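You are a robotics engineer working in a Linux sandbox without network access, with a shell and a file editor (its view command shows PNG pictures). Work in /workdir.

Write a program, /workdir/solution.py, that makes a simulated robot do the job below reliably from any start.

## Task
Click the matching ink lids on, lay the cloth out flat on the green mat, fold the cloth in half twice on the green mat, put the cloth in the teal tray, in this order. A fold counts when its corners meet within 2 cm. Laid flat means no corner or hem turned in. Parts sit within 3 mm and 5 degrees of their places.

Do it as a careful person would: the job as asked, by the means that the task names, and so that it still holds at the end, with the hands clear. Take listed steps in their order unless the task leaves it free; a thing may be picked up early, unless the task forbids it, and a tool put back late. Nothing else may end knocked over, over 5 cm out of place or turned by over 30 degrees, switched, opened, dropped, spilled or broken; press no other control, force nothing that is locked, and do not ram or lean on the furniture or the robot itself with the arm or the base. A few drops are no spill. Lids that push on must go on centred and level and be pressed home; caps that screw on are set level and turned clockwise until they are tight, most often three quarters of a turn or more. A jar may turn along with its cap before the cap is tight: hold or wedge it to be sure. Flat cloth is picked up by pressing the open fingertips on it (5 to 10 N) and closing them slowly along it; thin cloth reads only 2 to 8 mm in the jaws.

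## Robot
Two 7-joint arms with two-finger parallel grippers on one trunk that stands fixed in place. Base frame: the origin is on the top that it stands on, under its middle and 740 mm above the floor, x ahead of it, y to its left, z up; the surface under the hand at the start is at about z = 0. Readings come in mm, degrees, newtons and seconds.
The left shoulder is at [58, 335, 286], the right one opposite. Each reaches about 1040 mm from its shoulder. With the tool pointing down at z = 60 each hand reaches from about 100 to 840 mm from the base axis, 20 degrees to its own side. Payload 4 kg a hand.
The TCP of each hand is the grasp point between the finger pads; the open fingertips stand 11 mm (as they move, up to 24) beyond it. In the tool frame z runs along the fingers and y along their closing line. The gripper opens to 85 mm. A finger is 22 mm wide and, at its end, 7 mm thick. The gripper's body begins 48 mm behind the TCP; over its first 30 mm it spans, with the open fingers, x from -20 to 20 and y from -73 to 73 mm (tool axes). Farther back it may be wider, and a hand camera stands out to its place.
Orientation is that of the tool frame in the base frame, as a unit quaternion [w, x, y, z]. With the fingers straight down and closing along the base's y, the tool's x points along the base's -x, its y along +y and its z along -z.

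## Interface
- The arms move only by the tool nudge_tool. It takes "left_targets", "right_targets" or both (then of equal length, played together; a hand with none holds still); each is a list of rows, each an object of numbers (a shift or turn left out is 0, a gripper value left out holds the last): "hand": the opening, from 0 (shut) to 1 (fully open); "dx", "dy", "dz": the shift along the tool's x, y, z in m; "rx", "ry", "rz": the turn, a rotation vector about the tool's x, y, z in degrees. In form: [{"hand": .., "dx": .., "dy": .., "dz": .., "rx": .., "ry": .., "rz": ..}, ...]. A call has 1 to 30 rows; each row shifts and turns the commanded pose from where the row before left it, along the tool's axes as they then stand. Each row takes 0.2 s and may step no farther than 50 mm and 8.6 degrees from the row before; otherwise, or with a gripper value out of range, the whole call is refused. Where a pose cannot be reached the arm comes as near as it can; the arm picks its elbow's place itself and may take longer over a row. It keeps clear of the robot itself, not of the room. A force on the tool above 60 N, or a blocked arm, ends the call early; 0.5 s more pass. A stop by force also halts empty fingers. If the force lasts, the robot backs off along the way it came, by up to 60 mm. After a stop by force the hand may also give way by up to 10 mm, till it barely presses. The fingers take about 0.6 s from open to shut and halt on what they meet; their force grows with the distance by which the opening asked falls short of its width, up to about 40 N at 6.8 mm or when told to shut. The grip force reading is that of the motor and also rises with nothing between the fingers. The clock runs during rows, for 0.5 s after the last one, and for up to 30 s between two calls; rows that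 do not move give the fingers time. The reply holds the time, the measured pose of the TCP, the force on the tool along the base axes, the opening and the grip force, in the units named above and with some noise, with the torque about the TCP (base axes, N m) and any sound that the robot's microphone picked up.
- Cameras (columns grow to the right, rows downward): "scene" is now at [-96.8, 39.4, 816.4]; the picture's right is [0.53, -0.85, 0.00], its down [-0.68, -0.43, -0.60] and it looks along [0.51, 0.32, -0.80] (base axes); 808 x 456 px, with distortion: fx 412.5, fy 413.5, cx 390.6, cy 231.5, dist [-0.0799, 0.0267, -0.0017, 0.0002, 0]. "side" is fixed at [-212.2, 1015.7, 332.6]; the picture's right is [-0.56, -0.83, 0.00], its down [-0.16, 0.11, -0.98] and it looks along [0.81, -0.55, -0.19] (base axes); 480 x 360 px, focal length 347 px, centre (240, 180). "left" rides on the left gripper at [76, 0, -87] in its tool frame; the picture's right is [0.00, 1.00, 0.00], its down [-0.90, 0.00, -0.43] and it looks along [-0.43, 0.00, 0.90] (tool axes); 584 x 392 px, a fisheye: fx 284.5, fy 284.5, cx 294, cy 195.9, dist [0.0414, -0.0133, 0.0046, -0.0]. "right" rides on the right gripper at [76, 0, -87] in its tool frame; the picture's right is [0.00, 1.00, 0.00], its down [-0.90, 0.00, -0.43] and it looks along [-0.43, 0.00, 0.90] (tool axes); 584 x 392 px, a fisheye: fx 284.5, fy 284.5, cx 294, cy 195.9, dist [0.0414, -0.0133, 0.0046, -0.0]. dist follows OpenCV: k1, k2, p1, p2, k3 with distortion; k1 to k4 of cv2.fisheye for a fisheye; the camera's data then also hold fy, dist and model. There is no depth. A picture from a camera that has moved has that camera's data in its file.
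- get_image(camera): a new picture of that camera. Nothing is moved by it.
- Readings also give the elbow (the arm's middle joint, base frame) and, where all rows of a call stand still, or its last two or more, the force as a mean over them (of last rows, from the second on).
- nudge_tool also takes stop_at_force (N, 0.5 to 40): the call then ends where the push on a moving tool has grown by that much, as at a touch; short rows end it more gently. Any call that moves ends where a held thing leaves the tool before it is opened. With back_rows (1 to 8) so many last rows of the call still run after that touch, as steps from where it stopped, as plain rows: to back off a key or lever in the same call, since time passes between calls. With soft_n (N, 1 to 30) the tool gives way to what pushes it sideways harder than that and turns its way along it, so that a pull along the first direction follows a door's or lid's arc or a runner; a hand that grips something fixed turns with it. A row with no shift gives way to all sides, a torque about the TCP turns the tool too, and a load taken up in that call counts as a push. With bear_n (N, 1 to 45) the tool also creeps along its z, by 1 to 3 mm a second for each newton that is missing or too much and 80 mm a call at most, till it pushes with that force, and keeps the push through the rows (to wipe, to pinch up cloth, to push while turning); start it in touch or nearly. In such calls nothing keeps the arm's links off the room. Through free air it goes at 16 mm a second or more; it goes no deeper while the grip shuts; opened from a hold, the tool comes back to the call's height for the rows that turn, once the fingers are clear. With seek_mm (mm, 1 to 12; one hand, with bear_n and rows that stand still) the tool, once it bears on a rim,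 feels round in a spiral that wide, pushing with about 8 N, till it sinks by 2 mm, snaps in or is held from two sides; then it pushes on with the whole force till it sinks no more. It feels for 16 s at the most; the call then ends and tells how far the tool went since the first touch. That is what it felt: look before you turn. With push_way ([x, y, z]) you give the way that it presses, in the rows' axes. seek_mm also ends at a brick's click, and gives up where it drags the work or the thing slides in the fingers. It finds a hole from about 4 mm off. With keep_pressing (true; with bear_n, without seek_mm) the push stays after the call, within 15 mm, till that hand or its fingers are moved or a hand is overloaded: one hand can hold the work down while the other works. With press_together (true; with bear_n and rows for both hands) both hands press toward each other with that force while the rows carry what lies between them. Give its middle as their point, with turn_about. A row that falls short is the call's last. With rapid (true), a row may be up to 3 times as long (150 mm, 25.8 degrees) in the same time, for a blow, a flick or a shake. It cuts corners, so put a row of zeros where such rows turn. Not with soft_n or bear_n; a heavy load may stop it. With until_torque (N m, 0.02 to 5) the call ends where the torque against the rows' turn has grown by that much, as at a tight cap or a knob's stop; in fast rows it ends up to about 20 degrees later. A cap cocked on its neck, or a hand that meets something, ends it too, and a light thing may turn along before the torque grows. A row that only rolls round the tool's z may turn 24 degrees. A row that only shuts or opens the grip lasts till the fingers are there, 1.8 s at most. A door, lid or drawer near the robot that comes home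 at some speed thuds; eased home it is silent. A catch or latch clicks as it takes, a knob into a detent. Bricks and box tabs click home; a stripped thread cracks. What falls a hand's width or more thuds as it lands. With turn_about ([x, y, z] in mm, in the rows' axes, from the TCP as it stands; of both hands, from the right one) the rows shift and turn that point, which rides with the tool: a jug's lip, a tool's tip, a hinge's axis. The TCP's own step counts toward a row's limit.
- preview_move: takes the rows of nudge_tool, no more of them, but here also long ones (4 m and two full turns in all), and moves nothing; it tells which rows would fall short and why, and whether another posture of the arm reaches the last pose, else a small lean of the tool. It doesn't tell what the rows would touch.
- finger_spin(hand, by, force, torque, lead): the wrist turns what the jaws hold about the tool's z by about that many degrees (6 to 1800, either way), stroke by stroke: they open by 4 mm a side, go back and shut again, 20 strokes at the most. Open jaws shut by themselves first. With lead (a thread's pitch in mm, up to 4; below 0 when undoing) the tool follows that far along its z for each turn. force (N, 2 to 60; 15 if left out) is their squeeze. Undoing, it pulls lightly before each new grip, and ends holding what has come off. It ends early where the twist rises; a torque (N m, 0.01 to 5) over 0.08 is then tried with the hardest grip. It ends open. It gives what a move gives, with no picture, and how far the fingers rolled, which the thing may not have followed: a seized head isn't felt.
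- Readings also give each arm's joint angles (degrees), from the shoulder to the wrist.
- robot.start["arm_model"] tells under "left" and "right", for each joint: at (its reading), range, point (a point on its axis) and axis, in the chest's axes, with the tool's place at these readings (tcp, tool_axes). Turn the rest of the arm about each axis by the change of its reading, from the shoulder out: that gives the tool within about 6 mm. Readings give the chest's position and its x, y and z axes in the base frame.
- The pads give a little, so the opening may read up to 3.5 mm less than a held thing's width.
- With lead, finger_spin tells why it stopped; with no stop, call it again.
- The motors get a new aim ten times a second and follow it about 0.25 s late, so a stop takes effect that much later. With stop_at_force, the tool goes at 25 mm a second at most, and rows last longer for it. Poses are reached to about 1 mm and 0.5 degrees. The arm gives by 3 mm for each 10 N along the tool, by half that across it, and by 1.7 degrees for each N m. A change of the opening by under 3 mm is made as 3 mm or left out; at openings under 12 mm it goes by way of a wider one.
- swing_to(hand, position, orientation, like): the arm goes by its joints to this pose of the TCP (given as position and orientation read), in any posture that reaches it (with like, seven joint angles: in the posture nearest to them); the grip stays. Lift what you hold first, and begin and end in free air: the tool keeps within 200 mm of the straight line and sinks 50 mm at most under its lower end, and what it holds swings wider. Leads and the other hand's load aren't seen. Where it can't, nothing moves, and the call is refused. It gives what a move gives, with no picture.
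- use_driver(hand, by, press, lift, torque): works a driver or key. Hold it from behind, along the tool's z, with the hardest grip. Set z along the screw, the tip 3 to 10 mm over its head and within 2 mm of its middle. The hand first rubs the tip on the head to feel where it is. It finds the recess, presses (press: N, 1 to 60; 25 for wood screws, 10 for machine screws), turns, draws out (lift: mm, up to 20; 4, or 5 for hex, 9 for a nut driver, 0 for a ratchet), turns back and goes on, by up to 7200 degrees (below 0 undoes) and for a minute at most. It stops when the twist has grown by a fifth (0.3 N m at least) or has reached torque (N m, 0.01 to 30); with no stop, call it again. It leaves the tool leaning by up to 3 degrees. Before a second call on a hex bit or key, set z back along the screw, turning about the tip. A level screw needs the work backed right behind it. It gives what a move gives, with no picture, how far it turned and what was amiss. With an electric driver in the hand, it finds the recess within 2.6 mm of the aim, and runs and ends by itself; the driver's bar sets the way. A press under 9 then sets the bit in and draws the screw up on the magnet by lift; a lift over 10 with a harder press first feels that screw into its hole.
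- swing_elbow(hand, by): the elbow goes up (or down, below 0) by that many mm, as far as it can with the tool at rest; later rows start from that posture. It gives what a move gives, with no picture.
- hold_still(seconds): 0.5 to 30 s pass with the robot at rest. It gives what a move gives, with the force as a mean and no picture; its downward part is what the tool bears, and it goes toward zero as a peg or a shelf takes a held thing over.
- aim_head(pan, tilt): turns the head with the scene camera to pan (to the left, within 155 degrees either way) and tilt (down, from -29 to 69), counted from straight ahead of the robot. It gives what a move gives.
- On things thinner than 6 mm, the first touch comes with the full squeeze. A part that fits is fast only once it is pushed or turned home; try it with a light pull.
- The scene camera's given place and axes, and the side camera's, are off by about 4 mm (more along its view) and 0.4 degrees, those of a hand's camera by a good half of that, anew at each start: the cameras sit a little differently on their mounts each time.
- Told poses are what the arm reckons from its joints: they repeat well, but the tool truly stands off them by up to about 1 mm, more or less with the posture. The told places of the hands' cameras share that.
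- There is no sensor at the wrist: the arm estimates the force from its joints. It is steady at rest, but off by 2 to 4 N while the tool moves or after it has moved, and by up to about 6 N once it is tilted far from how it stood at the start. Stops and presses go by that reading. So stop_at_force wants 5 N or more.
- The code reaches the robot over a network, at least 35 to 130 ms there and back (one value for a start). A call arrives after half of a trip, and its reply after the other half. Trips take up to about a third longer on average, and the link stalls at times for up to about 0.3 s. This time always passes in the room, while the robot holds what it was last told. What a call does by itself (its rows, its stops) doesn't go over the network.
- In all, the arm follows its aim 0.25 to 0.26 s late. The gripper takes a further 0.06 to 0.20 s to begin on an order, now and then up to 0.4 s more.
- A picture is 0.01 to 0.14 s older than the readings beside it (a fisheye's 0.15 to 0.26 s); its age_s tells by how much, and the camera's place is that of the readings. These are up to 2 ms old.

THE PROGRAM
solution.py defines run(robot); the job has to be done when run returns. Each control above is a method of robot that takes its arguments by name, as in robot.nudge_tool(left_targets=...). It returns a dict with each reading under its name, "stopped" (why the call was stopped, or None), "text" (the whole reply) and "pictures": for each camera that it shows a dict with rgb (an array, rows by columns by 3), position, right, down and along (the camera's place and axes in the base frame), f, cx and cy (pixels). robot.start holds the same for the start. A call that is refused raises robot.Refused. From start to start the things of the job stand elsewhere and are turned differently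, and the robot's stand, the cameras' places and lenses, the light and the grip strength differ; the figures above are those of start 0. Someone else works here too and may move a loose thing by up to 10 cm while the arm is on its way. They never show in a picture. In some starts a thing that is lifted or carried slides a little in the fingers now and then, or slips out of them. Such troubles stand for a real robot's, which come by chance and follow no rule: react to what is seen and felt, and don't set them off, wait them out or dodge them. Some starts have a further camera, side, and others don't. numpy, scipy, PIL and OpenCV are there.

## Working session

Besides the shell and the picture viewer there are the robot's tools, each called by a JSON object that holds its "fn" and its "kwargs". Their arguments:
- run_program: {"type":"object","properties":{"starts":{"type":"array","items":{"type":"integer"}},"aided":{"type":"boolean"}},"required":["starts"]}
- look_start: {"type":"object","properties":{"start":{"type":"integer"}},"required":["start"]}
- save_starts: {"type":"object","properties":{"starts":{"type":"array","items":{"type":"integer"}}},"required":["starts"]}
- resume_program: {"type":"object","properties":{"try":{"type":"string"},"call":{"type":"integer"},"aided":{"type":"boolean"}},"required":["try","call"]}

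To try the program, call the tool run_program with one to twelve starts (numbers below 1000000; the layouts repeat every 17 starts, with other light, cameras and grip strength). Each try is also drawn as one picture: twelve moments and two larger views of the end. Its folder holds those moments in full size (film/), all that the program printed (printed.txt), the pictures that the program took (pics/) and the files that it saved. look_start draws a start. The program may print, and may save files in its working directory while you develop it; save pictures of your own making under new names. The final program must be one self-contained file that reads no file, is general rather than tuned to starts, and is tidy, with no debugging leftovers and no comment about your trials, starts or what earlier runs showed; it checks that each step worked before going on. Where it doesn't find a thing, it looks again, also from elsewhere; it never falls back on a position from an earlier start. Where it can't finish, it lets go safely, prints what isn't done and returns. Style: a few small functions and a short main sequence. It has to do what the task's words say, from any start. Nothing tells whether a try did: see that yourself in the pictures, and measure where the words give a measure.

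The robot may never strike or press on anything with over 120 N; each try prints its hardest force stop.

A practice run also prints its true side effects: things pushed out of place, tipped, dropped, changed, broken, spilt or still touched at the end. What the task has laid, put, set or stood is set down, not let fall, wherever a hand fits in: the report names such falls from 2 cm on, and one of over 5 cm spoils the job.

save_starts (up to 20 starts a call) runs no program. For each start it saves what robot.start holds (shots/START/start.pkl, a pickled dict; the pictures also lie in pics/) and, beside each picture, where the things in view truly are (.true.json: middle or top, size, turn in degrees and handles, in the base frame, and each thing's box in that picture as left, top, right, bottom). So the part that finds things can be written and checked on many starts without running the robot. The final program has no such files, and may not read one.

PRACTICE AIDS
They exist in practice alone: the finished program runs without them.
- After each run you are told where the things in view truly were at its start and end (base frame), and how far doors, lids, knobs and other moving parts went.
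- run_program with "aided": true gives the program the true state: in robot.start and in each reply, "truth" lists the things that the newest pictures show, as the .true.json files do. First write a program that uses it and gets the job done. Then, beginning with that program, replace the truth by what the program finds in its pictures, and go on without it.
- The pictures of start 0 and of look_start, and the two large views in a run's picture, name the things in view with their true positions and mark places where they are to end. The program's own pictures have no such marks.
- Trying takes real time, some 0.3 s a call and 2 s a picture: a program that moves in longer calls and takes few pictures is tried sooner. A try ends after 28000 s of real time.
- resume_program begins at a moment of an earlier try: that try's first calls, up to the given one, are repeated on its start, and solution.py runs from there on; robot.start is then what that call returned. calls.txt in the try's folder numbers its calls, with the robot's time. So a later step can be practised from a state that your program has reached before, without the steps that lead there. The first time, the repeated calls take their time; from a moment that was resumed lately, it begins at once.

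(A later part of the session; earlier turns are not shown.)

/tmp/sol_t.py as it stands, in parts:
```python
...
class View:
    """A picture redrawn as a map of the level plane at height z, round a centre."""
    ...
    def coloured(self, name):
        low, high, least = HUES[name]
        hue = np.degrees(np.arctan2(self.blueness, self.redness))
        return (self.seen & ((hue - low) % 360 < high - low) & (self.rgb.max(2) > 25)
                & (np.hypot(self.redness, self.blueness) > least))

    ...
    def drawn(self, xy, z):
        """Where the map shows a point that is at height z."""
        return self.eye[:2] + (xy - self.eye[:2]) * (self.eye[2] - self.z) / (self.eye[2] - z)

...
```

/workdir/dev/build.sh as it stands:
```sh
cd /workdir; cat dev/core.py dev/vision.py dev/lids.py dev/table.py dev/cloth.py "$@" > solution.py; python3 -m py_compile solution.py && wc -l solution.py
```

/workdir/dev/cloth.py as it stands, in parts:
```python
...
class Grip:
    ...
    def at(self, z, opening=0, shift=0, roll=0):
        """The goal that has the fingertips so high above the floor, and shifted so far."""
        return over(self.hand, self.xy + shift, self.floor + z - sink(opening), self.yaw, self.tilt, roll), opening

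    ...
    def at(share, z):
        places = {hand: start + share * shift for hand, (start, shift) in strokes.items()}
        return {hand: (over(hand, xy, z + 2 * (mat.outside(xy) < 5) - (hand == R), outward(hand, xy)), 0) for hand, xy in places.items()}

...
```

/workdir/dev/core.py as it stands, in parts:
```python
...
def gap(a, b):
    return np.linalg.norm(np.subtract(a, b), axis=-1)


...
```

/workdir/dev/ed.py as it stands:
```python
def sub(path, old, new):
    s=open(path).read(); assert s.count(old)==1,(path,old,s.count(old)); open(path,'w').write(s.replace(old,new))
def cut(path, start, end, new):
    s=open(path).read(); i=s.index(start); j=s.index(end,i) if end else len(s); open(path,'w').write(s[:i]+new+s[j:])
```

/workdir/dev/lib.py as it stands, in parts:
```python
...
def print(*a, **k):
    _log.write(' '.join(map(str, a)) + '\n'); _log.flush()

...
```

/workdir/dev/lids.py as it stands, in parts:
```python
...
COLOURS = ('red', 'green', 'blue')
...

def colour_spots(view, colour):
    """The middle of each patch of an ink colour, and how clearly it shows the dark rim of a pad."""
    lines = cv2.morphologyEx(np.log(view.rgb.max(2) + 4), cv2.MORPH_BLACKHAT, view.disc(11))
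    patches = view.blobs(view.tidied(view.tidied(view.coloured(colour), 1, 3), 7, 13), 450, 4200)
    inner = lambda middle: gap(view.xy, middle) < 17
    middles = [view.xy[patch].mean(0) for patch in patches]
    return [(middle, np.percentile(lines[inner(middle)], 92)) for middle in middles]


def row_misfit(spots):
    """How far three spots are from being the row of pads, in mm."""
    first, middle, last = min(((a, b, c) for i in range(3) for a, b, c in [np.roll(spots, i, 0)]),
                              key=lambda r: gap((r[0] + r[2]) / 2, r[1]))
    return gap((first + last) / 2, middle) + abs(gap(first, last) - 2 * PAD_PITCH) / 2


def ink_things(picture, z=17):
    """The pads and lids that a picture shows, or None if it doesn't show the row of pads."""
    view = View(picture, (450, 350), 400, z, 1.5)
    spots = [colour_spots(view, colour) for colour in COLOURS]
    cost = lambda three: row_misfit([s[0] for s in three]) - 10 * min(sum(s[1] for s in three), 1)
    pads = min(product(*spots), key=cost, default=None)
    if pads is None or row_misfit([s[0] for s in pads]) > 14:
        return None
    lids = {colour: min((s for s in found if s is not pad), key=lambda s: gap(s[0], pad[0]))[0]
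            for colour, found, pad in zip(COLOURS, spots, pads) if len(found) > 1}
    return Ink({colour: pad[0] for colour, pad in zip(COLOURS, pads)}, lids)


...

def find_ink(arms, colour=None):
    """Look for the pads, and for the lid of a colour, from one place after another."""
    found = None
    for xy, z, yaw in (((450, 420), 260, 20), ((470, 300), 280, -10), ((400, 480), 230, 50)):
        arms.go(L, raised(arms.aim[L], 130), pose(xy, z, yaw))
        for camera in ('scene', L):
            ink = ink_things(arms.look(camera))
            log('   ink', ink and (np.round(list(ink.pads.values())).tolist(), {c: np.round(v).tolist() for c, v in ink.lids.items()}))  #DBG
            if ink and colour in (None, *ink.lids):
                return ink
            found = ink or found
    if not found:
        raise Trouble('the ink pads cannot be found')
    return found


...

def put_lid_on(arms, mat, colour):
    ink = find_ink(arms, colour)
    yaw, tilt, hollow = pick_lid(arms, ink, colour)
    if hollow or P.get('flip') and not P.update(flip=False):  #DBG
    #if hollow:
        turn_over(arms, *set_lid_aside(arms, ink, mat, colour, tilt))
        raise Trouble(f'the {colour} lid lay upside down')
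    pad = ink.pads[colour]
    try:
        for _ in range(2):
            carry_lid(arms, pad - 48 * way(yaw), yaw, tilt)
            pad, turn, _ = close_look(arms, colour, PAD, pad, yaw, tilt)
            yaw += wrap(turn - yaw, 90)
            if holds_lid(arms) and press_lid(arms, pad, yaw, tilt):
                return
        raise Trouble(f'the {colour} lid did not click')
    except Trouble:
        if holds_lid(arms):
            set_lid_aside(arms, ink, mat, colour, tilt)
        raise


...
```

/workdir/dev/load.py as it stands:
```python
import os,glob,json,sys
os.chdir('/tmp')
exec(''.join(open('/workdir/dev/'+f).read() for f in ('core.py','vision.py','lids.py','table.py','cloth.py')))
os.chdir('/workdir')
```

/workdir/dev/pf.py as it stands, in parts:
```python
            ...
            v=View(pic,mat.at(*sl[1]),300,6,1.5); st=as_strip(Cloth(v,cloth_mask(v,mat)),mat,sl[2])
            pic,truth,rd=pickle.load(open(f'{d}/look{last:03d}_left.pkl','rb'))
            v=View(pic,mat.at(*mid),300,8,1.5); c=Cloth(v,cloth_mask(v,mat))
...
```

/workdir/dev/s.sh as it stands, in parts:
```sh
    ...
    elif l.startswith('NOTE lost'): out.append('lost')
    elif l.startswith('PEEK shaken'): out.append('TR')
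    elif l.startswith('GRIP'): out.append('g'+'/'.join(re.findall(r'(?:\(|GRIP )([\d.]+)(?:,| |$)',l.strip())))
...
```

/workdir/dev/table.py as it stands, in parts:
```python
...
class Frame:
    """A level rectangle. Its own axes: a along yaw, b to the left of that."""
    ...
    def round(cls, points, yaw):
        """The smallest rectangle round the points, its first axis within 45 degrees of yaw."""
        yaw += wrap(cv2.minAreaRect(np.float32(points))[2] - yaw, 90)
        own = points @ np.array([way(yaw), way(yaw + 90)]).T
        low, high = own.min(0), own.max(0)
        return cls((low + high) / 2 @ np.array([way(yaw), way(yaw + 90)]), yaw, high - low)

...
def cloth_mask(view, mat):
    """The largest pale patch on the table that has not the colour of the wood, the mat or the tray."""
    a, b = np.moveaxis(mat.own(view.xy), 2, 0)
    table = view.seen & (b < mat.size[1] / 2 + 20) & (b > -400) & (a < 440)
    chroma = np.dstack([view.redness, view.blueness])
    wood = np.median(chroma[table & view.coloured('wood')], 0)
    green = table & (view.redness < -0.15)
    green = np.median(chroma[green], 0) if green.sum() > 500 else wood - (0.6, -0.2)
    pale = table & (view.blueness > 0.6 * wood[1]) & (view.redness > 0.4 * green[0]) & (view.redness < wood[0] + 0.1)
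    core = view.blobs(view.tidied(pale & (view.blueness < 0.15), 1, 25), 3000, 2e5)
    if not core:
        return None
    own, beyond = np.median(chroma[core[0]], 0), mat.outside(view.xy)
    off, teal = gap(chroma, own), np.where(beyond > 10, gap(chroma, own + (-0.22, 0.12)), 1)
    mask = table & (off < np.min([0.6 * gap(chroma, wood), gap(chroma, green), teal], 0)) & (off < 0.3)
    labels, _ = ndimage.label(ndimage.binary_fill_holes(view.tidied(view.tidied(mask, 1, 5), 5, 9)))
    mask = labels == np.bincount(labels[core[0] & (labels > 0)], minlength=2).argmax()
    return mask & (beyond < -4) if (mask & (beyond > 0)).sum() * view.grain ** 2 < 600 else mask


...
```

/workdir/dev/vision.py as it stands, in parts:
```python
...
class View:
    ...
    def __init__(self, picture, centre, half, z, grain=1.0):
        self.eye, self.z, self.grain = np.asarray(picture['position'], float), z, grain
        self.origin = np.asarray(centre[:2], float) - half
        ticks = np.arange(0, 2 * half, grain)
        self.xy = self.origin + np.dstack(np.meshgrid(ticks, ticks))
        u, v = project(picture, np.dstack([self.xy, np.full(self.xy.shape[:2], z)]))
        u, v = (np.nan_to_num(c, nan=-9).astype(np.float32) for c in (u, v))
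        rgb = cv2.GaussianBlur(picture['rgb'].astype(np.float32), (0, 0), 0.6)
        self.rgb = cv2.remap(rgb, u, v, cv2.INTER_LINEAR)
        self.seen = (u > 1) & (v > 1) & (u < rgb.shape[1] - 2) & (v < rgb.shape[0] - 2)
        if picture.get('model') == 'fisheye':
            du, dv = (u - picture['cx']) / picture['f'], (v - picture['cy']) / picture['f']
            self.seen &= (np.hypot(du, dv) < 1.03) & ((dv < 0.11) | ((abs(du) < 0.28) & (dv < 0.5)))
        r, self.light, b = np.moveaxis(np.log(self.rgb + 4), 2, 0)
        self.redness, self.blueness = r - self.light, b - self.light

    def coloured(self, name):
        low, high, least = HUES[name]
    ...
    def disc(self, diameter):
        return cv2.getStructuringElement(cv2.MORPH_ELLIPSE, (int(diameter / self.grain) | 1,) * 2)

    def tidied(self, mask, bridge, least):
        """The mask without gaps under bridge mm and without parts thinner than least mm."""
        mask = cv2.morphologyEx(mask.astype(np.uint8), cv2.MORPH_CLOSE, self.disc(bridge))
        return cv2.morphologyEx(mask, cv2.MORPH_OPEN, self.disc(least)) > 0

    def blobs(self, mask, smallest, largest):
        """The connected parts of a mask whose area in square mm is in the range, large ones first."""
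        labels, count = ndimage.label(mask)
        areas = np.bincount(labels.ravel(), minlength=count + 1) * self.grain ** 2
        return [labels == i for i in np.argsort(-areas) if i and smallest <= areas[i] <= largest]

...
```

```bash
cd /workdir; grep -n -E "TROUBLE|fit |ink|picture" runs/127_start36/log.txt | sed -n 18,75p | cut -c1-170; cat dev/lidpics.py
```

```text
50:[37] picture scene None None None
51:   ink ([[511.0, 458.0], [448.0, 421.0], [391.0, 389.0]], {'green': [285.0, 447.0], 'blue': [435.0, 510.0]})
54:[40] picture left None None None
55:   fit green [284.4, 439.4, 65.1] [0.87, 1.0, 1.0]
57:[42] picture left None None None
58:   fit green [283.9, 439.4, 66.0] [0.92, 1.0, 1.0]
65:[48] picture left None None None
66:   fit green [448.3, 413.6, 28.9] [0.94, 1.0, 1.0]
75:[56] picture scene None None None
76:   ink ([[510.0, 457.0], [454.0, 427.0], [389.0, 389.0]], {'blue': [443.0, 502.0]})
79:[59] picture left None None None
81:[61] picture left None None None
83:[63] picture left None None None
85:[65] picture left None None None
86:TROUBLE the blue lid or pad is no longer where it was
90:[69] picture scene None None None
91:   ink ([[511.0, 457.0], [454.0, 427.0], [389.0, 389.0]], {'blue': [451.0, 493.0]})
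94:[72] picture left None None None
96:[74] picture left None None None
98:[76] picture left None None None
100:[78] picture left None None None
101:TROUBLE the blue lid or pad is no longer where it was
105:[82] picture scene None None None
106:   ink ([[510.0, 457.0], [454.0, 427.0], [389.0, 389.0]], {'blue': [443.0, 495.0]})
109:[85] picture left None None None
111:[87] picture left None None None
113:[89] picture left None None None
115:[91] picture left None None None
116:TROUBLE the blue lid or pad is no longer where it was
120:[95] picture scene None None None
121:   ink ([[510.0, 457.0], [454.0, 427.0], [389.0, 389.0]], {'blue': [460.0, 508.0]})
124:[98] picture left None None None
126:[100] picture left None None None
128:[102] picture left None None None
130:[104] picture left None None None
131:TROUBLE the blue lid or pad is no longer where it was
135:[108] picture scene None None None
136:   ink ([[510.0, 457.0], [454.0, 427.0], [389.0, 389.0]], {'blue': [417.0, 513.0]})
139:[111] picture left None None None
141:[113] picture left None None None
143:[115] picture left None None None
145:[117] picture left None None None
146:TROUBLE the blue lid or pad is no longer where it was
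150:[121] picture scene None None None
151:   ink ([[510.0, 457.0], [454.0, 426.0], [389.0, 389.0]], {'blue': [447.0, 511.0]})
154:[124] picture left None None None
156:[126] picture left None None None
158:[128] picture left None None None
160:[130] picture left None None None
161:TROUBLE the blue lid or pad is no longer where it was
165:[134] picture scene None None None
166:   ink ([[510.0, 457.0], [454.0, 427.0], [389.0, 389.0]], {'blue': [449.0, 509.0]})
169:[137] picture left None None None
171:[139] picture left None None None
173:[141] picture left None None None
175:[143] picture left None None None
176:TROUBLE the blue lid or pad is no longer where it was
180:[147] picture scene None None None
import pickle,cv2,numpy as np,sys,glob
d=sys.argv[1]; lo,hi=int(sys.argv[2]),int(sys.argv[3]); ims=[]
for f in sorted(glob.glob(f'runs/{d}/look*_left.pkl')):
    n=int(f.split('look')[1][:3])
    if lo<=n<=hi:
        pic,truth,rd=pickle.load(open(f,'rb'))
        im=cv2.resize(pic['rgb'][60:392,128:460,::-1],(300,300),interpolation=cv2.INTER_AREA).copy()
        cv2.putText(im,str(n),(4,14),0,0.5,(0,255,255),1); ims.append(im)
        print(n,np.round(rd['left_position']).tolist(),[(k[:3],t['centre'],t['yaw'],t['tilt']) for k,t in truth.items() if 'lid' in k or 'block' in k])
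ims=ims[:18]
while len(ims)%6: ims.append(ims[0]*0)
cv2.imwrite('/tmp/a.png',np.vstack([np.hstack(ims[i:i+6]) for i in range(0,len(ims),6)]))
```

```bash
cd /workdir; grep -n -E "ink " runs/127_start36/log.txt | tail -4 | cut -c1-170; cat > /tmp/x.py <<'E'
import pickle
exec(open('/workdir/dev/load.py').read())
ims=[]
for n in (56,95):
    pic,_,_=pickle.load(open(f'runs/127_start36/look{n:03d}_scene.pkl','rb'))
    v=View(pic,(400,400),260,17,1.5)
    a=np.clip(v.rgb,0,255).astype(np.uint8); b=a.copy(); b[v.coloured('blue')]=(255,0,255)
    ims.append(np.hstack([a[::-1],b[::-1]]))
    print([(m.round(),round(s,2)) for m,s in colour_spots(View(pic,(450,350),400,17,1.5),'blue')])
    m=gap(v.xy,(443,502))<15; print(v.rgb[m].mean(0),v.redness[m].mean(),v.blueness[m].mean())
cv2.imwrite('/tmp/a.png',cv2.resize(np.vstack(ims)[...,::-1],None,fx=1.5,fy=1.5))
E
python3 /tmp/x.py
```

```text
151:   ink ([[510.0, 457.0], [454.0, 426.0], [389.0, 389.0]], {'blue': [447.0, 511.0]})
166:   ink ([[510.0, 457.0], [454.0, 427.0], [389.0, 389.0]], {'blue': [449.0, 509.0]})
181:   ink ([[510.0, 458.0], [454.0, 427.0], [389.0, 389.0]], {'blue': [186.0, 348.0]})
206:   ink ([[510.0, 457.0], [454.0, 426.0], [396.0, 394.0]], {'blue': [458.0, 528.0]})
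[(array([186., 348.]), np.float32(0.0)), (array([389., 389.]), np.float32(0.17)), (array([775., 740.]), np.float32(0.06)), (array([153., 574.]), np.float32(0.07)), (array([443., 502.]), np.float32(0.02))]
[ 89.7952  145.98141 140.43248] -0.470205 -0.03781241
[(array([186., 348.]), np.float32(0.0)), (array([389., 389.]), np.float32(0.17)), (array([773., 740.]), np.float32(0.05)), (array([156., 574.]), np.float32(0.08)), (array([460., 508.]), np.float32(0.02))]
[ 91.46957 147.53786 141.20497] -0.46283963 -0.04274305
```

View /tmp/a.png

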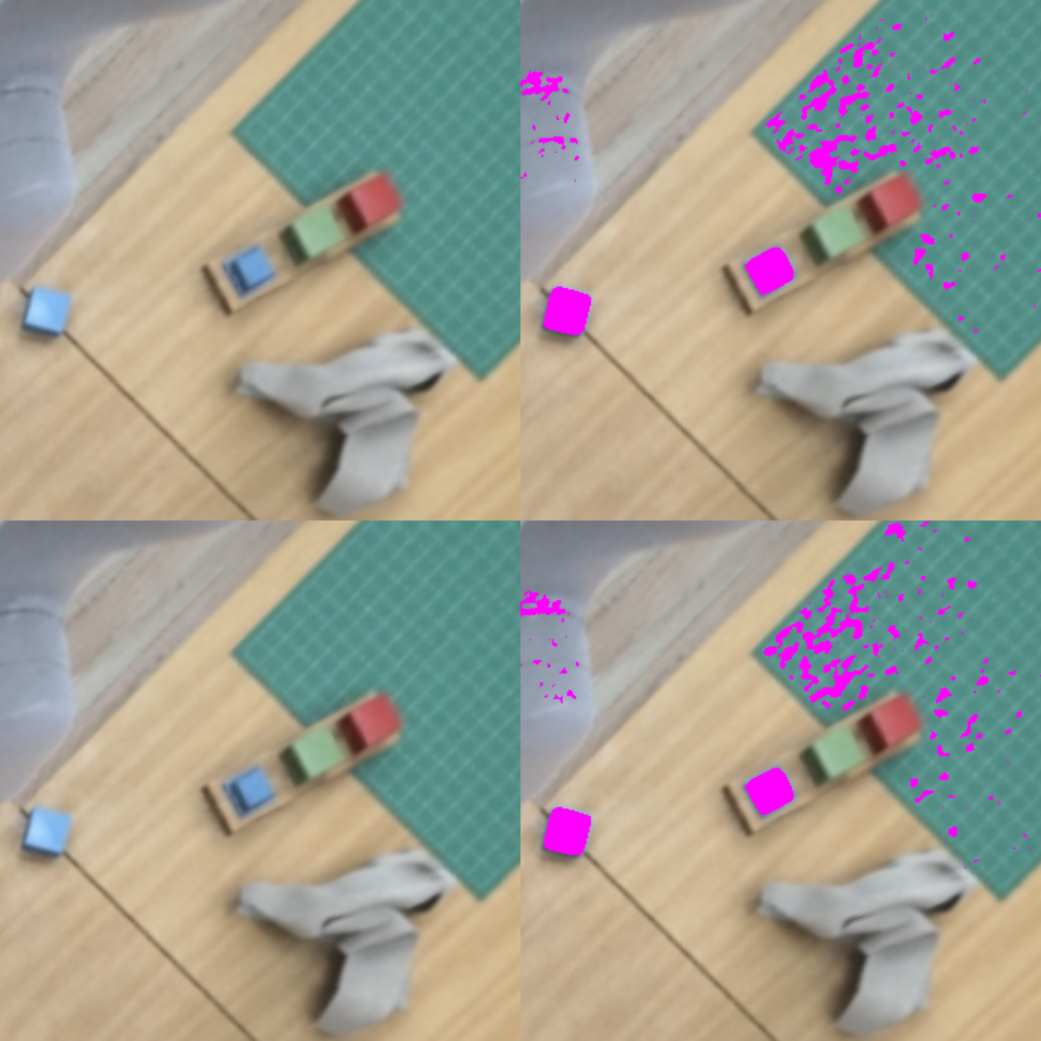

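```bash
cd /workdir; python3 - <<'E'
exec(open('dev/ed.py').read())
cut('dev/lids.py','def colour_spots','def row_misfit','''def colour_spots(view, colour):
    """The middle of each patch of an ink colour, how clearly it shows the dark rim of a pad, and its tint."""
    lines = cv2.morphologyEx(np.log(view.rgb.max(2) + 4), cv2.MORPH_BLACKHAT, view.disc(11))
    patches = view.blobs(view.tidied(view.tidied(view.coloured(colour), 1, 3), 7, 13), 450, 4200)
    middles = [view.xy[patch].mean(0) for patch in patches]
    return [(middle, np.percentile(lines[gap(view.xy, middle) < 17], 92), np.median(view.chroma[patch], 0))
            for middle, patch in zip(middles, patches)]


''')
sub('dev/lids.py',"key=lambda s: gap(s[0], pad[0]))[0]","key=lambda s: gap(s[0], pad[0]) + 1000 * gap(s[2], pad[2]))[0]")
sub('dev/vision.py',"""        self.redness, self.blueness = r - self.light, b - self.light
""","""        self.redness, self.blueness = r - self.light, b - self.light
        self.chroma = np.dstack([self.redness, self.blueness])
""")
sub('dev/table.py',"    chroma = np.dstack([view.redness, view.blueness])\n","    chroma = view.chroma\n")
sub('dev/lids.py','def find_ink(arms, colour=None):',"def find_ink(arms, colour=None, cameras=('scene', L)):")
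sub('dev/lids.py',"for camera in ('scene', L):","for camera in cameras:")
sub('dev/lids.py',"""def put_lid_on(arms, mat, colour):
    ink = find_ink(arms, colour)
""","""def put_lid_on(arms, mat, colour, cameras):
    ink = find_ink(arms, colour, cameras)
""")
sub('dev/lids.py',"put_lid_on(arms, mat, colour)\n","put_lid_on(arms, mat, colour, (L, 'scene') if tries_left in (5, 2) else ('scene', L))\n")
E
cat > /tmp/x.py <<'E'
import pickle,glob
exec(open('/workdir/dev/load.py').read())
def log(*a): pass
n=0
for f in sorted(glob.glob('runs/1[12]*/look0*_scene.pkl'))[::1]:
    if int(f.split('look')[1][:3])>150: continue
    pic,truth,_=pickle.load(open(f,'rb'))
    view = View(pic, (450, 350), 400, 17, 1.5)
    if f.startswith('runs/11') and n%3: n+=1; continue
    n+=1
    spots=[colour_spots(view,c) for c in COLOURS]
    cost = lambda three: row_misfit([s[0] for s in three]) - 10 * min(sum(s[1] for s in three), 1)
    pads = min(product(*spots), key=cost, default=None)
    if pads is None: print(f,'none'); continue
    for c,found,pad in zip(COLOURS,spots,pads):
        o=[s for s in found if s is not pad]
        if not o: continue
        a=min(o,key=lambda s: gap(s[0],pad[0])); b=min(o,key=lambda s: gap(s[0],pad[0])+1000*gap(s[2],pad[2]))
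        t=[v for k,v in truth.items() if k.startswith(c) and 'lid' in k]
        t=np.array(t[0]['centre'][:2]) if t else None
        seated=t is not None and gap(t,pad[0])<25
        if not seated and (a is not b or (t is not None and gap(t,b[0])>25)): print(f[5:],c,a[0].round(),b[0].round(),t)
print(n)
E
timeout 500 python3 /tmp/x.py
```

```text
126_start21/look006_scene.pkl green [693. 426.] [693. 426.] [426. 419.]
126_start21/look026_scene.pkl green [732. 601.] [732. 601.] [426. 419.]
126_start21/look049_scene.pkl green [737. 564.] [702. 563.] [403. 296.]
126_start21/look052_scene.pkl green [659. 569.] [659. 569.] [403. 296.]
126_start21/look072_scene.pkl green [750. 573.] [734. 392.] [403. 296.]
126_start21/look075_scene.pkl green [680. 536.] [680. 536.] [403. 296.]
126_start33/look006_scene.pkl green [794. 722.] [794. 722.] [372. 494.]
127_start36/look006_scene.pkl blue [405. 529.] [186. 348.] None
127_start36/look025_scene.pkl blue [446. 512.] [186. 349.] None
127_start36/look037_scene.pkl blue [435. 510.] [186. 348.] None
127_start36/look056_scene.pkl blue [443. 502.] [186. 348.] None
127_start36/look069_scene.pkl blue [451. 493.] [186. 348.] None
127_start36/look082_scene.pkl blue [443. 495.] [186. 348.] None
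127_start36/look095_scene.pkl blue [460. 508.] [186. 348.] None
127_start40/look068_scene.pkl green [766. 548.] [666. 636.] None
272
```

```bash
cd /workdir; cat dev/stage.py; grep -n -E "PASS|NOTE|GRIP|SLIDE|FLAWS|   cloth|BRUSH|SPAN|STAGE" runs/127_start43/log.txt | cut -c1-200 | sed -n 2,75p
```

```text
# python3 dev/stage.py RUN SIZE 'from-regex' 'to-regex' [starts] : one row per start, looks between two log marks (last occurrence of from)
import pickle,cv2,numpy as np,sys,glob,re
sys.path.insert(0,'/workdir/dev'); from geo import project
from top import top
run,S,a,b=sys.argv[1],int(sys.argv[2]),sys.argv[3],sys.argv[4]
dirs=[f'runs/{run}_start{s}' for s in sys.argv[5].split(',')] if len(sys.argv)>5 and sys.argv[5]!='-' else sorted(glob.glob(f'runs/{run}_*'),key=lambda d:int(d.split('start')[1]))
half=int(sys.argv[6]) if len(sys.argv)>6 else 190
back=int(sys.argv[7]) if len(sys.argv)>7 else 1
def crop(f):
    pic,truth,rd=pickle.load(open(f,'rb')); c=truth['cloth']
    if f.endswith(('left.pkl','right.pkl')):
        if pic['position'][2]>300: return cv2.resize(top(f,half,2*half/S),(S,S))
        im=pic['rgb'][:,:,::-1].copy(); uv=project(pic,np.array(c['own_corners'],float))
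        for i,q in enumerate(uv):
            if np.all(np.abs(q)<2000): pt=tuple(q.round().astype(int).tolist()); cv2.circle(im,pt,1,(0,0,255),-1)
        im=cv2.resize(im[110:350,174:414] if pic['position'][2]<190 else im[0:392,98:490],(S,S),interpolation=cv2.INTER_CUBIC)
    else:
        uv=project(pic,np.array(c['own_corners']+[c['centre']],float)); m=uv[-1]
        rr=max(np.abs(uv-m).max()*1.3,55); s=S/(2*rr)
        im=cv2.warpAffine(pic['rgb'][:,:,::-1],np.array([[s,0,S/2-s*m[0]],[0,s,S/2-s*m[1]]]),(S,S),flags=cv2.INTER_CUBIC)
        for i,q in enumerate(uv[:4]):
            pt=tuple(((q-m)*s+S/2).astype(int).tolist()); cv2.circle(im,pt,2,(0,0,255),-1); cv2.putText(im,str(i),(pt[0]+4,pt[1]),0,0.45,(0,0,255),1)
    cv2.putText(im,f.split('/')[1][9:]+' '+f.split('look')[1][:-4],(4,14),0,0.45,(0,255,255),1); return im
rows=[]
for d in dirs:
    ls=open(d+'/log.txt').read().split('\n'); st=[i for i,l in enumerate(ls) if re.match(a,l)]
    if not st: continue
    i=st[0]; j=next((k for k in range(i+1,len(ls)) if re.match(b,ls[k])),len(ls))
    pics=[(k,m) for k,l in enumerate(ls) for m in [re.match(r'\[(\d+)\] picture (\w+)',l)] if m]
    pre=[m for k,m in pics if k<i]
    sel=(pre[-back:] if back else [])+[m for k,m in pics if i<=k<=j]
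    rows.append([crop(f'{d}/look{int(m.group(1)):03d}_{m.group(2)}.pkl') for m in sel])
W=1800//S; n=min(max(map(len,rows)),W); per=max(1,W//n); blank=rows[0][0]*0
rows=[r[k:k+n] for r in rows for k in range(0,max(len(r),1),n)]
rows=[r+[blank]*(n-len(r)) for r in rows]
while len(rows)%per: rows.append([blank]*n)
cv2.imwrite('/tmp/a.png',np.vstack([np.hstack(sum(rows[i:i+per],[])) for i in range(0,len(rows),per)]))
101:NOTE touch 200.1 [6.0, 0.8, -1.9] stopped in row 16 (left hand): the force on the tool changed by as much as was asked; the commanded pose now lies on the row's line, as far along as the tool got
105:NOTE touch 203.0 [2.7, 1.8, -3.5] stopped in row 6 (left hand): the force on the tool changed by as much as was asked; the commanded pose now lies on the row's line, as far along as the tool got
110:   cloth [-309.1, -103.7] 21 True [[-392.3, -165.0], [-321.2, -189.4], [-214.1, -84.4], [-367.9, 5.8]]
123:PASS [-1.0, 0.0] [[-374.0, -150.0], [-355.0, -16.0]] 654.5
126:NOTE [[1.0, -2.5, 15.2], [1.4, 2.1, 12.5]]
129:GRIP [(12.6, np.float64(0.0)), (4.8, np.float64(0.0))]
135:SPAN 207.1
148:   cloth [-407.5, -150.8] 67 True [[-532.1, -244.2], [-283.9, -276.1], [-320.0, -8.8], [-552.3, -18.3]]
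153:PASS [0.0, -1.0] [[-512.0, -229.0], [-299.0, -256.0]] 521.8
156:NOTE [[-4.9, -2.9, 16.4], [-3.0, 3.6, 15.3]]
159:GRIP [(8.5, np.float64(14.0)), (6.7, np.float64(24.0))]
163:SPAN 232.0
174:   cloth [-45.3, -82.5] 75 True [[-153.2, -216.5], [104.6, -198.5], [32.4, 70.9], [-197.7, 14.7]]
176:FLAWS [-58.2, -109.5] 14.4 [277.0, 316.0] [(68, [-1, -1]), (48, [0, -1]), (35, [-1, 0]), (24, [-1, 1]), (22, [1, -1]), (5, [1, 1]), (0, [1, 0]), (-1, [0, 1])]
177:SLIDE 1 75 [([-164.0, 8.0], [63.0, 207.0]), ([17.0, 52.0], [69.0, 162.0])]
181:NOTE drag [(2.7, np.float64(59.0)), (3.5, np.float64(0.0))]
185:   cloth [-6.2, 53.1] 83 True [[-142.1, -80.6], [120.9, -78.5], [112.4, 197.3], [-123.0, 195.2]]
187:FLAWS [-18.2, 70.7] 1.3 [277.0, 316.0] [(45, [-1, 1]), (30, [0, 1]), (29, [-1, 0]), (26, [1, 1]), (12, [-1, -1]), (3, [1, -1]), (0, [1, 0]), (-1, [0, -1])]
188:SLIDE -1 -1 [([-89.0, -69.0], [-12.0, -72.0]), ([98.0, -66.0], [-12.0, -75.0])]
192:NOTE drag [(3.9, np.float64(39.0)), (5.2, np.float64(13.0))]
196:   cloth [-10.6, 2.1] 92 True [[-153.8, -141.1], [111.4, -151.7], [109.2, 162.3], [-128.3, 160.2]]
198:FLAWS [-23.9, 5.0] -0.7 [277.0, 316.0] [(32, [-1, 0]), (23, [-1, 1]), (12, [-1, -1]), (1, [1, 1]), (0, [1, 0]), (0, [1, -1]), (-1, [0, 1]), (-2, [0, -1])]
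199:SLIDE -1 -75 [([-99.0, -135.0], [-2.0, -80.0]), ([88.0, -138.0], [-2.0, -77.0])]
203:NOTE drag [(4.1, np.float64(39.0)), (5.2, np.float64(21.0))]
207:   cloth [-11.5, -73.2] 90 True [[-151.7, -215.3], [110.3, -224.9], [107.1, 85.9], [-129.4, 82.7]]
209:FLAWS [-25.5, -70.5] -0.1 [277.0, 316.0] [(34, [-1, 0]), (25, [-1, 1]), (15, [-1, -1]), (2, [1, 1]), (1, [1, -1]), (0, [0, -1]), (-1, [1, 0]), (-1, [0, 1])]
210:SLIDE 1 75 [([-99.0, 70.0], [-2.0, 145.0]), ([88.0, 70.0], [-2.0, 145.0])]
214:NOTE drag [(3.9, np.float64(59.0)), (3.7, np.float64(0.0))]
220:   cloth [-12.3, 52.5] 84 True [[-152.7, -78.5], [114.6, -82.7], [110.3, 197.3], [-129.4, 195.2]]
222:FLAWS [-23.2, 70.2] 0.9 [277.0, 316.0] [(43, [-1, 1]), (30, [0, 1]), (27, [-1, 0]), (24, [1, 1]), (10, [-1, -1]), (1, [1, -1]), (1, [0, -1]), (0, [1, 0])]
223:BRUSH [138.5, 158.0]
226:BRUSH [-138.5, 158.0]
231:   cloth [-12.5, 52.6] 84 True [[-152.7, -78.5], [115.6, -81.7], [110.3, 197.3], [-129.4, 195.2]]
233:FLAWS [-23.3, 70.3] 0.8 [277.0, 316.0] [(44, [-1, 1]), (30, [0, 1]), (27, [-1, 0]), (24, [1, 1]), (10, [-1, -1]), (1, [1, -1]), (1, [0, -1]), (1, [1, 0])]
234:SLIDE -1 -1 [([-95.0, -70.0], [-6.0, -71.0]), ([92.0, -68.0], [-6.0, -73.0])]
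238:NOTE drag [(3.3, np.float64(39.0)), (3.7, np.float64(13.0))]
242:   cloth [-12.9, -0.1] 92 True [[-155.9, -143.2], [108.2, -152.7], [108.2, 159.1], [-128.3, 160.2]]
244:FLAWS [-25.7, 3.3] -0.9 [277.0, 316.0] [(32, [-1, 0]), (23, [-1, 1]), (11, [-1, -1]), (2, [1, 1]), (1, [1, -1]), (0, [1, 0]), (-1, [0, -1]), (-2, [0, 1])]
249:PASS [-1.0, 0.0] [[-112.0, 141.0], [-136.0, -127.0]] 892.2
252:NOTE [[-5.4, -3.2, 14.9], [-3.0, 0.4, 16.7]]
255:GRIP [(4.8, np.float64(32.0)), (5.5, np.float64(0.0))]
259:SPAN 271.0
270:   cloth [-405.8, -122.5] 96 False [[-547.0, -276.1], [-280.8, -264.4], [-212.9, 7.1], [-513.0, 18.8]]
273:   cloth [-413.6, -125.5] 91 True [[-542.6, -278.4], [-278.5, -262.5], [-249.9, 29.2], [-533.1, -1.6]]
278:PASS [0.0, -1.0] [[-526.0, -259.0], [-298.0, -246.0]] 513.7
281:NOTE [[-2.9, -0.8, 14.5], [-0.6, 4.8, 14.9]]
284:GRIP [(6.3, np.float64(12.0)), (3.3, np.float64(24.0))]
288:SPAN 232.0
300:   cloth [-30.6, -63.1] 86 True [[-156.4, -207.0], [106.7, -185.8], [95.0, 80.5], [-140.5, 80.5]]
302:FLAWS [-34.0, -77.3] 1.9 [277.0, 316.0] [(38, [0, -1]), (31, [1, -1]), (28, [-1, -1]), (23, [-1, 1]), (4, [-1, 0]), (3, [1, 1]), (1, [1, 0]), (0, [0, 1])]
303:SLIDE 1 75 [([-111.0, 61.0], [11.0, 153.0]), ([74.0, 65.0], [11.0, 150.0])]
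307:NOTE drag [(3.0, np.float64(59.0)), (0.6, np.float64(0.0))]
313:   cloth [-23.6, 55.1] 91 True [[-145.3, -83.8], [107.1, -85.9], [110.3, 197.3], [-159.1, 195.2]]
315:FLAWS [-24.4, 40.3] 0.1 [277.0, 316.0] [(33, [-1, -1]), (26, [0, -1]), (24, [1, -1]), (2, [-1, 1]), (1, [-1, 0]), (1, [1, 0]), (0, [1, 1]), (0, [0, 1])]
316:SLIDE -1 -75 [([-99.0, -72.0], [-3.0, -143.0]), ([49.0, -73.0], [-3.0, -142.0])]
320:NOTE drag [(4.0, np.float64(39.0)), (2.7, np.float64(15.0))]
324:   cloth [-24.5, -66.7] 99 True [[-154.9, -205.8], [103.9, -222.7], [109.2, 85.9], [-163.3, 84.9]]
326:FLAWS [-25.4, -68.1] -0.4 [277.0, 316.0] [(18, [-1, -1]), (6, [1, -1]), (3, [1, 1]), (2, [-1, 0]), (1, [0, -1]), (1, [-1, 1]), (1, [1, 0]), (0, [0, 1])]
327:SLIDE 1 75 [([-138.0, 71.0], [-3.0, 144.0]), ([90.0, 70.0], [-3.0, 145.0])]
331:NOTE drag [(2.8, np.float64(47.0)), (1.6, np.float64(0.0))]
335:   cloth [-20.6, 56.3] 90 True [[-142.1, -82.7], [118.8, -78.5], [110.3, 197.3], [-161.2, 195.2]]
337:FLAWS [-20.9, 71.0] 1.7 [277.0, 316.0] [(31, [0, 1]), (26, [1, 1]), (20, [-1, 1]), (12, [-1, -1]), (2, [1, -1]), (0, [0, -1]), (0, [1, 0]), (-1, [-1, 0])]
338:SLIDE -1 -1 [([-91.0, -72.0], [-11.0, -69.0]), ([97.0, -65.0], [-11.0, -76.0])]
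342:NOTE drag [(3.0, np.float64(39.0)), (2.9, np.float64(13.0))]
346:   cloth [-25.3, 4.5] 101 True [[-162.3, -130.5], [107.1, -153.8], [109.2, 158.0], [-164.4, 162.3]]
348:FLAWS [-26.1, 3.5] -0.8 [277.0, 316.0] [(17, [-1, -1]), (2, [1, 1]), (1, [-1, 0]), (1, [1, -1]), (0, [1, 0]), (-1, [0, -1]), (-2, [0, 1]), (-4, [-1, 1])]
349:BRUSH [-138.5, -158.0]
354:   cloth [-39.5, -13.4] 101 False [[-179.3, -147.4], [94.4, -168.6], [96.5, 141.1], [-178.2, 142.1]]
357:   cloth [-39.1, -12.6] 101 True [[-178.4, -146.0], [95.2, -167.2], [95.2, 142.5], [-178.4, 142.5]]
359:FLAWS [-39.6, -13.2] -0.5 [277.0, 316.0] [(18, [-1, -1]), (2, [1, -1]), (1, [1, 1]), (0, [0, -1]), (0, [-1, 0]), (-1, [1, 0]), (-1, [0, 1]), (-2, [-1, 1])]
360:SLIDE -1 -75 [([-114.0, -154.0], [13.0, -60.0]), ([73.0, -154.0], [13.0, -60.0])]
364:NOTE drag [(4.2, np.float64(40.0)), (3.0, np.float64(21.0))]
368:   cloth [-30.2, -66.3] 100 True [[-164.4, -202.6], [106.1, -222.7], [102.9, 90.2], [-172.9, 85.9]]
370:FLAWS [-30.9, -67.4] 0.7 [277.0, 316.0] [(19, [-1, -1]), (1, [-1, 0]), (1, [1, 1]), (0, [0, -1]), (0, [1, 0]), (0, [1, -1]), (-1, [0, 1]), (-2, [-1, 1])]
```

```bash
cd /workdir; python3 - <<'E'
import glob,re
for run in (118,121,123,126,127):
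  for d in sorted(glob.glob(f'runs/{run}_*'),key=lambda d:int(d.split('start')[1])):
    seq=[];pic=None; touch=[]
    for l in open(d+'/log.txt'):
        m=re.match(r'\[(\d+)\] picture left',l)
        if m: pic=m.group(1)
        if l.startswith('FLAWS'):
            f=eval(l[l.index('[('):]); b=eval(re.search(r'\[.*?\]',l).group(0))[1]
            seq.append((round(b),[(x,tuple(w)) for x,w in f if x>=9 and not (b>40 and w[1]==1)],pic))
        if l.startswith('   flat?'): fl=l.strip()
        if (l.startswith(('PASS','NOTE rope','STAGE FLAT','FAILED'))) and seq:
            if not l.startswith('STAGE FLAT') and len(seq)>2:
                print(d[5:].replace('_start','_'),'GAVE UP' if not l.startswith('FAILED') else 'cap',len(seq),'pic',seq[-1][2],str(seq[0][1]).replace(' ',''),'->',str(seq[-1][1]).replace(' ',''),fl)
            seq=[]
E
grep -h "NOTE touch" runs/127_*/log.txt | awk '{printf "%s ",$3}'
```

```text
121_6 GAVE UP 7 pic 244 [(122,(1,-1)),(68,(0,-1)),(30,(-1,-1)),(23,(-1,1)),(21,(1,0))] -> [(43,(1,-1)),(31,(0,-1)),(23,(-1,-1))] flat? 38.8 3.4
121_6 GAVE UP 7 pic 290 [(64,(1,-1)),(61,(0,-1)),(44,(-1,-1))] -> [(43,(1,-1))] flat? 32.0 3.2
121_9 GAVE UP 7 pic 165 [(51,(-1,0)),(32,(-1,-1))] -> [(46,(-1,-1)),(35,(-1,0)),(30,(0,-1)),(20,(1,-1)),(9,(-1,1))] flat? 36.8 2.1
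121_12 GAVE UP 7 pic 242 [(25,(1,0)),(11,(1,-1)),(10,(-1,-1))] -> [(71,(1,1)),(66,(0,1)),(36,(-1,1)),(31,(-1,-1))] flat? 79.3 7.9
121_14 GAVE UP 8 pic 246 [(75,(-1,-1)),(54,(1,-1)),(49,(0,-1)),(20,(-1,0)),(15,(-1,1))] -> [(43,(-1,-1)),(41,(0,-1)),(26,(1,-1)),(14,(-1,1))] flat? 40.9 8.4
123_12 GAVE UP 7 pic 337 [(50,(1,0)),(39,(1,-1)),(26,(-1,-1)),(24,(1,1)),(19,(0,-1))] -> [(30,(0,-1)),(28,(-1,-1)),(28,(1,-1)),(18,(1,1))] flat? 34.3 1.0
123_13 GAVE UP 7 pic 163 [(99,(-1,-1)),(77,(-1,0)),(44,(-1,1)),(25,(0,-1)),(16,(1,-1))] -> [(11,(-1,-1))] flat? 10.2 0.7
126_19 GAVE UP 7 pic 321 [(12,(1,-1))] -> [(32,(1,-1)),(31,(0,-1)),(25,(-1,-1))] flat? 34.1 1.5
126_19 cap 4 pic 358 [(28,(1,-1)),(21,(-1,-1)),(16,(0,-1))] -> [(11,(1,-1))] flat? 47.2 7.5
126_21 cap 4 pic 367 [(54,(1,-1)),(43,(-1,-1)),(30,(1,0)),(29,(0,-1)),(19,(-1,1)),(17,(1,1))] -> [(49,(1,-1)),(30,(0,-1)),(29,(1,0)),(21,(-1,-1))] flat? 37.6 1.8
126_25 GAVE UP 7 pic 148 [(35,(-1,-1)),(29,(-1,0))] -> [(37,(-1,-1)),(34,(-1,0)),(9,(-1,1))] flat? 42.8 1.2
126_26 GAVE UP 7 pic 163 [(40,(1,-1)),(21,(1,0))] -> [(59,(1,-1)),(42,(1,0)),(31,(0,-1)),(25,(-1,-1))] flat? 50.1 2.1
126_26 GAVE UP 7 pic 209 [(67,(1,-1)),(49,(-1,-1)),(35,(1,0)),(32,(0,-1)),(23,(1,1))] -> [(43,(1,-1)),(41,(1,0)),(31,(1,1))] flat? 53.7 1.6
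126_32 GAVE UP 7 pic 312 [(63,(-1,-1)),(41,(1,-1)),(38,(-1,0)),(23,(1,0)),(20,(0,-1)),(11,(1,1)),(9,(-1,1))] -> [(89,(-1,-1)),(55,(-1,0)),(13,(-1,1))] flat? 82.0 2.1
126_32 cap 6 pic 350 [(89,(-1,-1)),(58,(-1,0)),(20,(0,-1)),(16,(1,-1)),(15,(-1,1))] -> [(84,(-1,-1)),(53,(-1,0)),(12,(0,-1)),(10,(1,-1))] flat? 83.4 1.4
127_36 cap 4 pic 440 [(29,(0,1)),(28,(1,1)),(28,(-1,1))] -> [] flat? 4.8 0.7
127_43 GAVE UP 7 pic 156 [(68,(-1,-1)),(48,(0,-1)),(35,(-1,0)),(24,(-1,1)),(22,(1,-1))] -> [(32,(-1,0)),(23,(-1,1)),(11,(-1,-1))] flat? 35.4 2.4
127_43 GAVE UP 7 pic 227 [(38,(0,-1)),(31,(1,-1)),(28,(-1,-1)),(23,(-1,1))] -> [(19,(-1,-1))] flat? 15.8 2.7
127_44 GAVE UP 7 pic 176 [(61,(-1,-1)),(52,(-1,0)),(27,(-1,1)),(20,(0,-1)),(19,(1,-1))] -> [(51,(-1,0)),(37,(-1,-1)),(21,(-1,1))] flat? 52.0 1.6
220.7 220.9 223.4 223.5 218.2 218.4 216.2 216.2 219.6 219.5 217.8 217.9 216.9 217.0 218.4 218.6 200.1 203.0 218.0 218.3 221.6 221.6 214.4 214.1 
```

```bash
cd /workdir; sed -n 96,106p runs/127_start43/log.txt | cut -c1-250; grep -h "NOTE touch" runs/126_start26/log.txt runs/12[13]_start9/log.txt | cut -c1-50; cat > dev/seq.py <<'E'
# python3 dev/seq.py RUN_N lo hi [size] : the looks at the cloth, drawn in the mat's axes (a up, b left)
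import sys,glob,re,pickle
exec(open('/workdir/dev/load.py').read())
tiles=[]; S=int(sys.argv[4]) if len(sys.argv)>4 else 300
d='runs/%s_start%s'%tuple(sys.argv[1].split('_')); last=None; mat=None; note=''
for l in open(d+'/log.txt'):
    m=re.match(r'\[(\d+)\] picture left',l)
    if m: last=int(m.group(1))
    if l.startswith('   green'):
        g=re.findall(r'\[.*?\]',l); sz=eval(g[1])
        if max(sz)>300: mat=Frame(eval(g[0]),float(l.split(']')[1].split()[0]),sz)
    if l.startswith(('PASS','GRIP','SLIDE','BRUSH','PEEK shaken','RUB')): note+=re.sub(r'np.float64\(.*?\)|\.0|[ ,()]','',l.strip())[:16].replace('GRIP','g').replace('PEEKshaken','T').replace('PASS','P')+' '
    if l.startswith('   cloth') and ' True ' in l:
        if int(sys.argv[2])<=last<=int(sys.argv[3]):
            mid=eval(re.findall(r'\[.*?\]',l)[0])
            pic,truth,rd=pickle.load(open(f'{d}/look{last:03d}_left.pkl','rb'))
            gr=460/S; v=View(pic,mat.at(*mid),330,4,gr); n=v.rgb.shape[0]
            im=np.clip(v.rgb,0,255).astype(np.uint8)
            if 'cloth' in truth:
                for i,p in enumerate(np.array(truth['cloth']['own_corners'],float)):
                    q=((v.drawn(p[:2],p[2])-v.origin)/gr).astype(int); cv2.circle(im,tuple(map(int,q)),3,[(255,0,0),(0,0,255),(255,0,255),(255,160,0)][i],-1)
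            im=np.ascontiguousarray(im[::-1]); o=(n-S)//2
            im=cv2.warpAffine(im,cv2.getRotationMatrix2D((n/2,n/2),45,1),(n,n))[o:o+S,o:o+S].copy()
            cv2.putText(im,f'{last} {round(mid[0])},{round(mid[1])}',(3,14),0,0.45,(255,0,0),1); cv2.putText(im,note[-40:],(3,S-6),0,0.4,(255,0,0),1)
            tiles.append(im)
        note=''
n=1800//S
while len(tiles)%n: tiles.append(tiles[0]*0)
cv2.imwrite('/tmp/a.png',np.vstack([np.hstack(tiles[i:i+n]) for i in range(0,len(tiles),n)])[...,::-1])
E
python3 dev/seq.py 127_34 165 400
```

```text
STAGE LIDS 85.0
[69] t=89.0 l n=14 p=[466.5, 702.4, 46.0, 59.6, 3.5, -75.2] F=[2.6, 1.2, 0.8] w=38.1 gf=0.1 
[70] t=91.5 l n=7 p=[466.6, 701.8, -4.0, 59.7, 0.4, -84.8] F=[2.3, 0.9, 2.0] w=38.1 gf=0.2 
[71] t=95.3 l n=19 p=[514.5, 653.0, -5.6, 59.6, 0.8, -85.0] F=[6.0, 0.8, -1.9] w=38.5 gf=1.4 ["stopped in row 16 (left hand): the force on the tool changed by as much as was asked; the commanded pose now lies on the row's line, as far along as the to
   resync left [-15.4, 14.6, -7.6, -0.4, -0.5, 0.1]
NOTE touch 200.1 [6.0, 0.8, -1.9] stopped in row 16 (left hand): the force on the tool changed by as much as was asked; the commanded pose now lies on the row's line, as far along as the tool got
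[72] t=96.1 l n=1 p=[512.2, 653.8, -4.6, 59.8, 0.8, -85.0] F=[15.5, -4.5, -14.6] w=40.0 gf=5.8 
[73] t=97.8 l n=16 p=[511.6, 654.1, -5.0, 60.4, 1.1, -84.7] F=[2.7, 1.8, -3.5] w=38.9 gf=3.0 ["stopped in row 6 (left hand): the force on the tool changed by as much as was asked; the commanded pose now lies on the row's line, as far along as the too
   resync left [-18.3, 15.7, -7.0, 0.5, -0.2, 0.5]
NOTE touch 203.0 [2.7, 1.8, -3.5] stopped in row 6 (left hand): the force on the tool changed by as much as was asked; the commanded pose now lies on the row's line, as far along as the tool got
[74] t=98.5 l n=1 p=[511.9, 654.2, -4.5, 59.6, 1.1, -85.4] F=[16.1, -4.9, -16.5] w=40.0 gf=6.5 
NOTE touch 219.3 [1.6, -0.1, 3.4] stopped in row 1
NOTE touch 219.3 [1.0, -0.2, 1.9] stopped in row 8
NOTE touch 219.2 [-1.3, 1.1, 1.7] stopped in row 1
NOTE touch 219.1 [-1.0, -0.6, 1.1] stopped in row 
```

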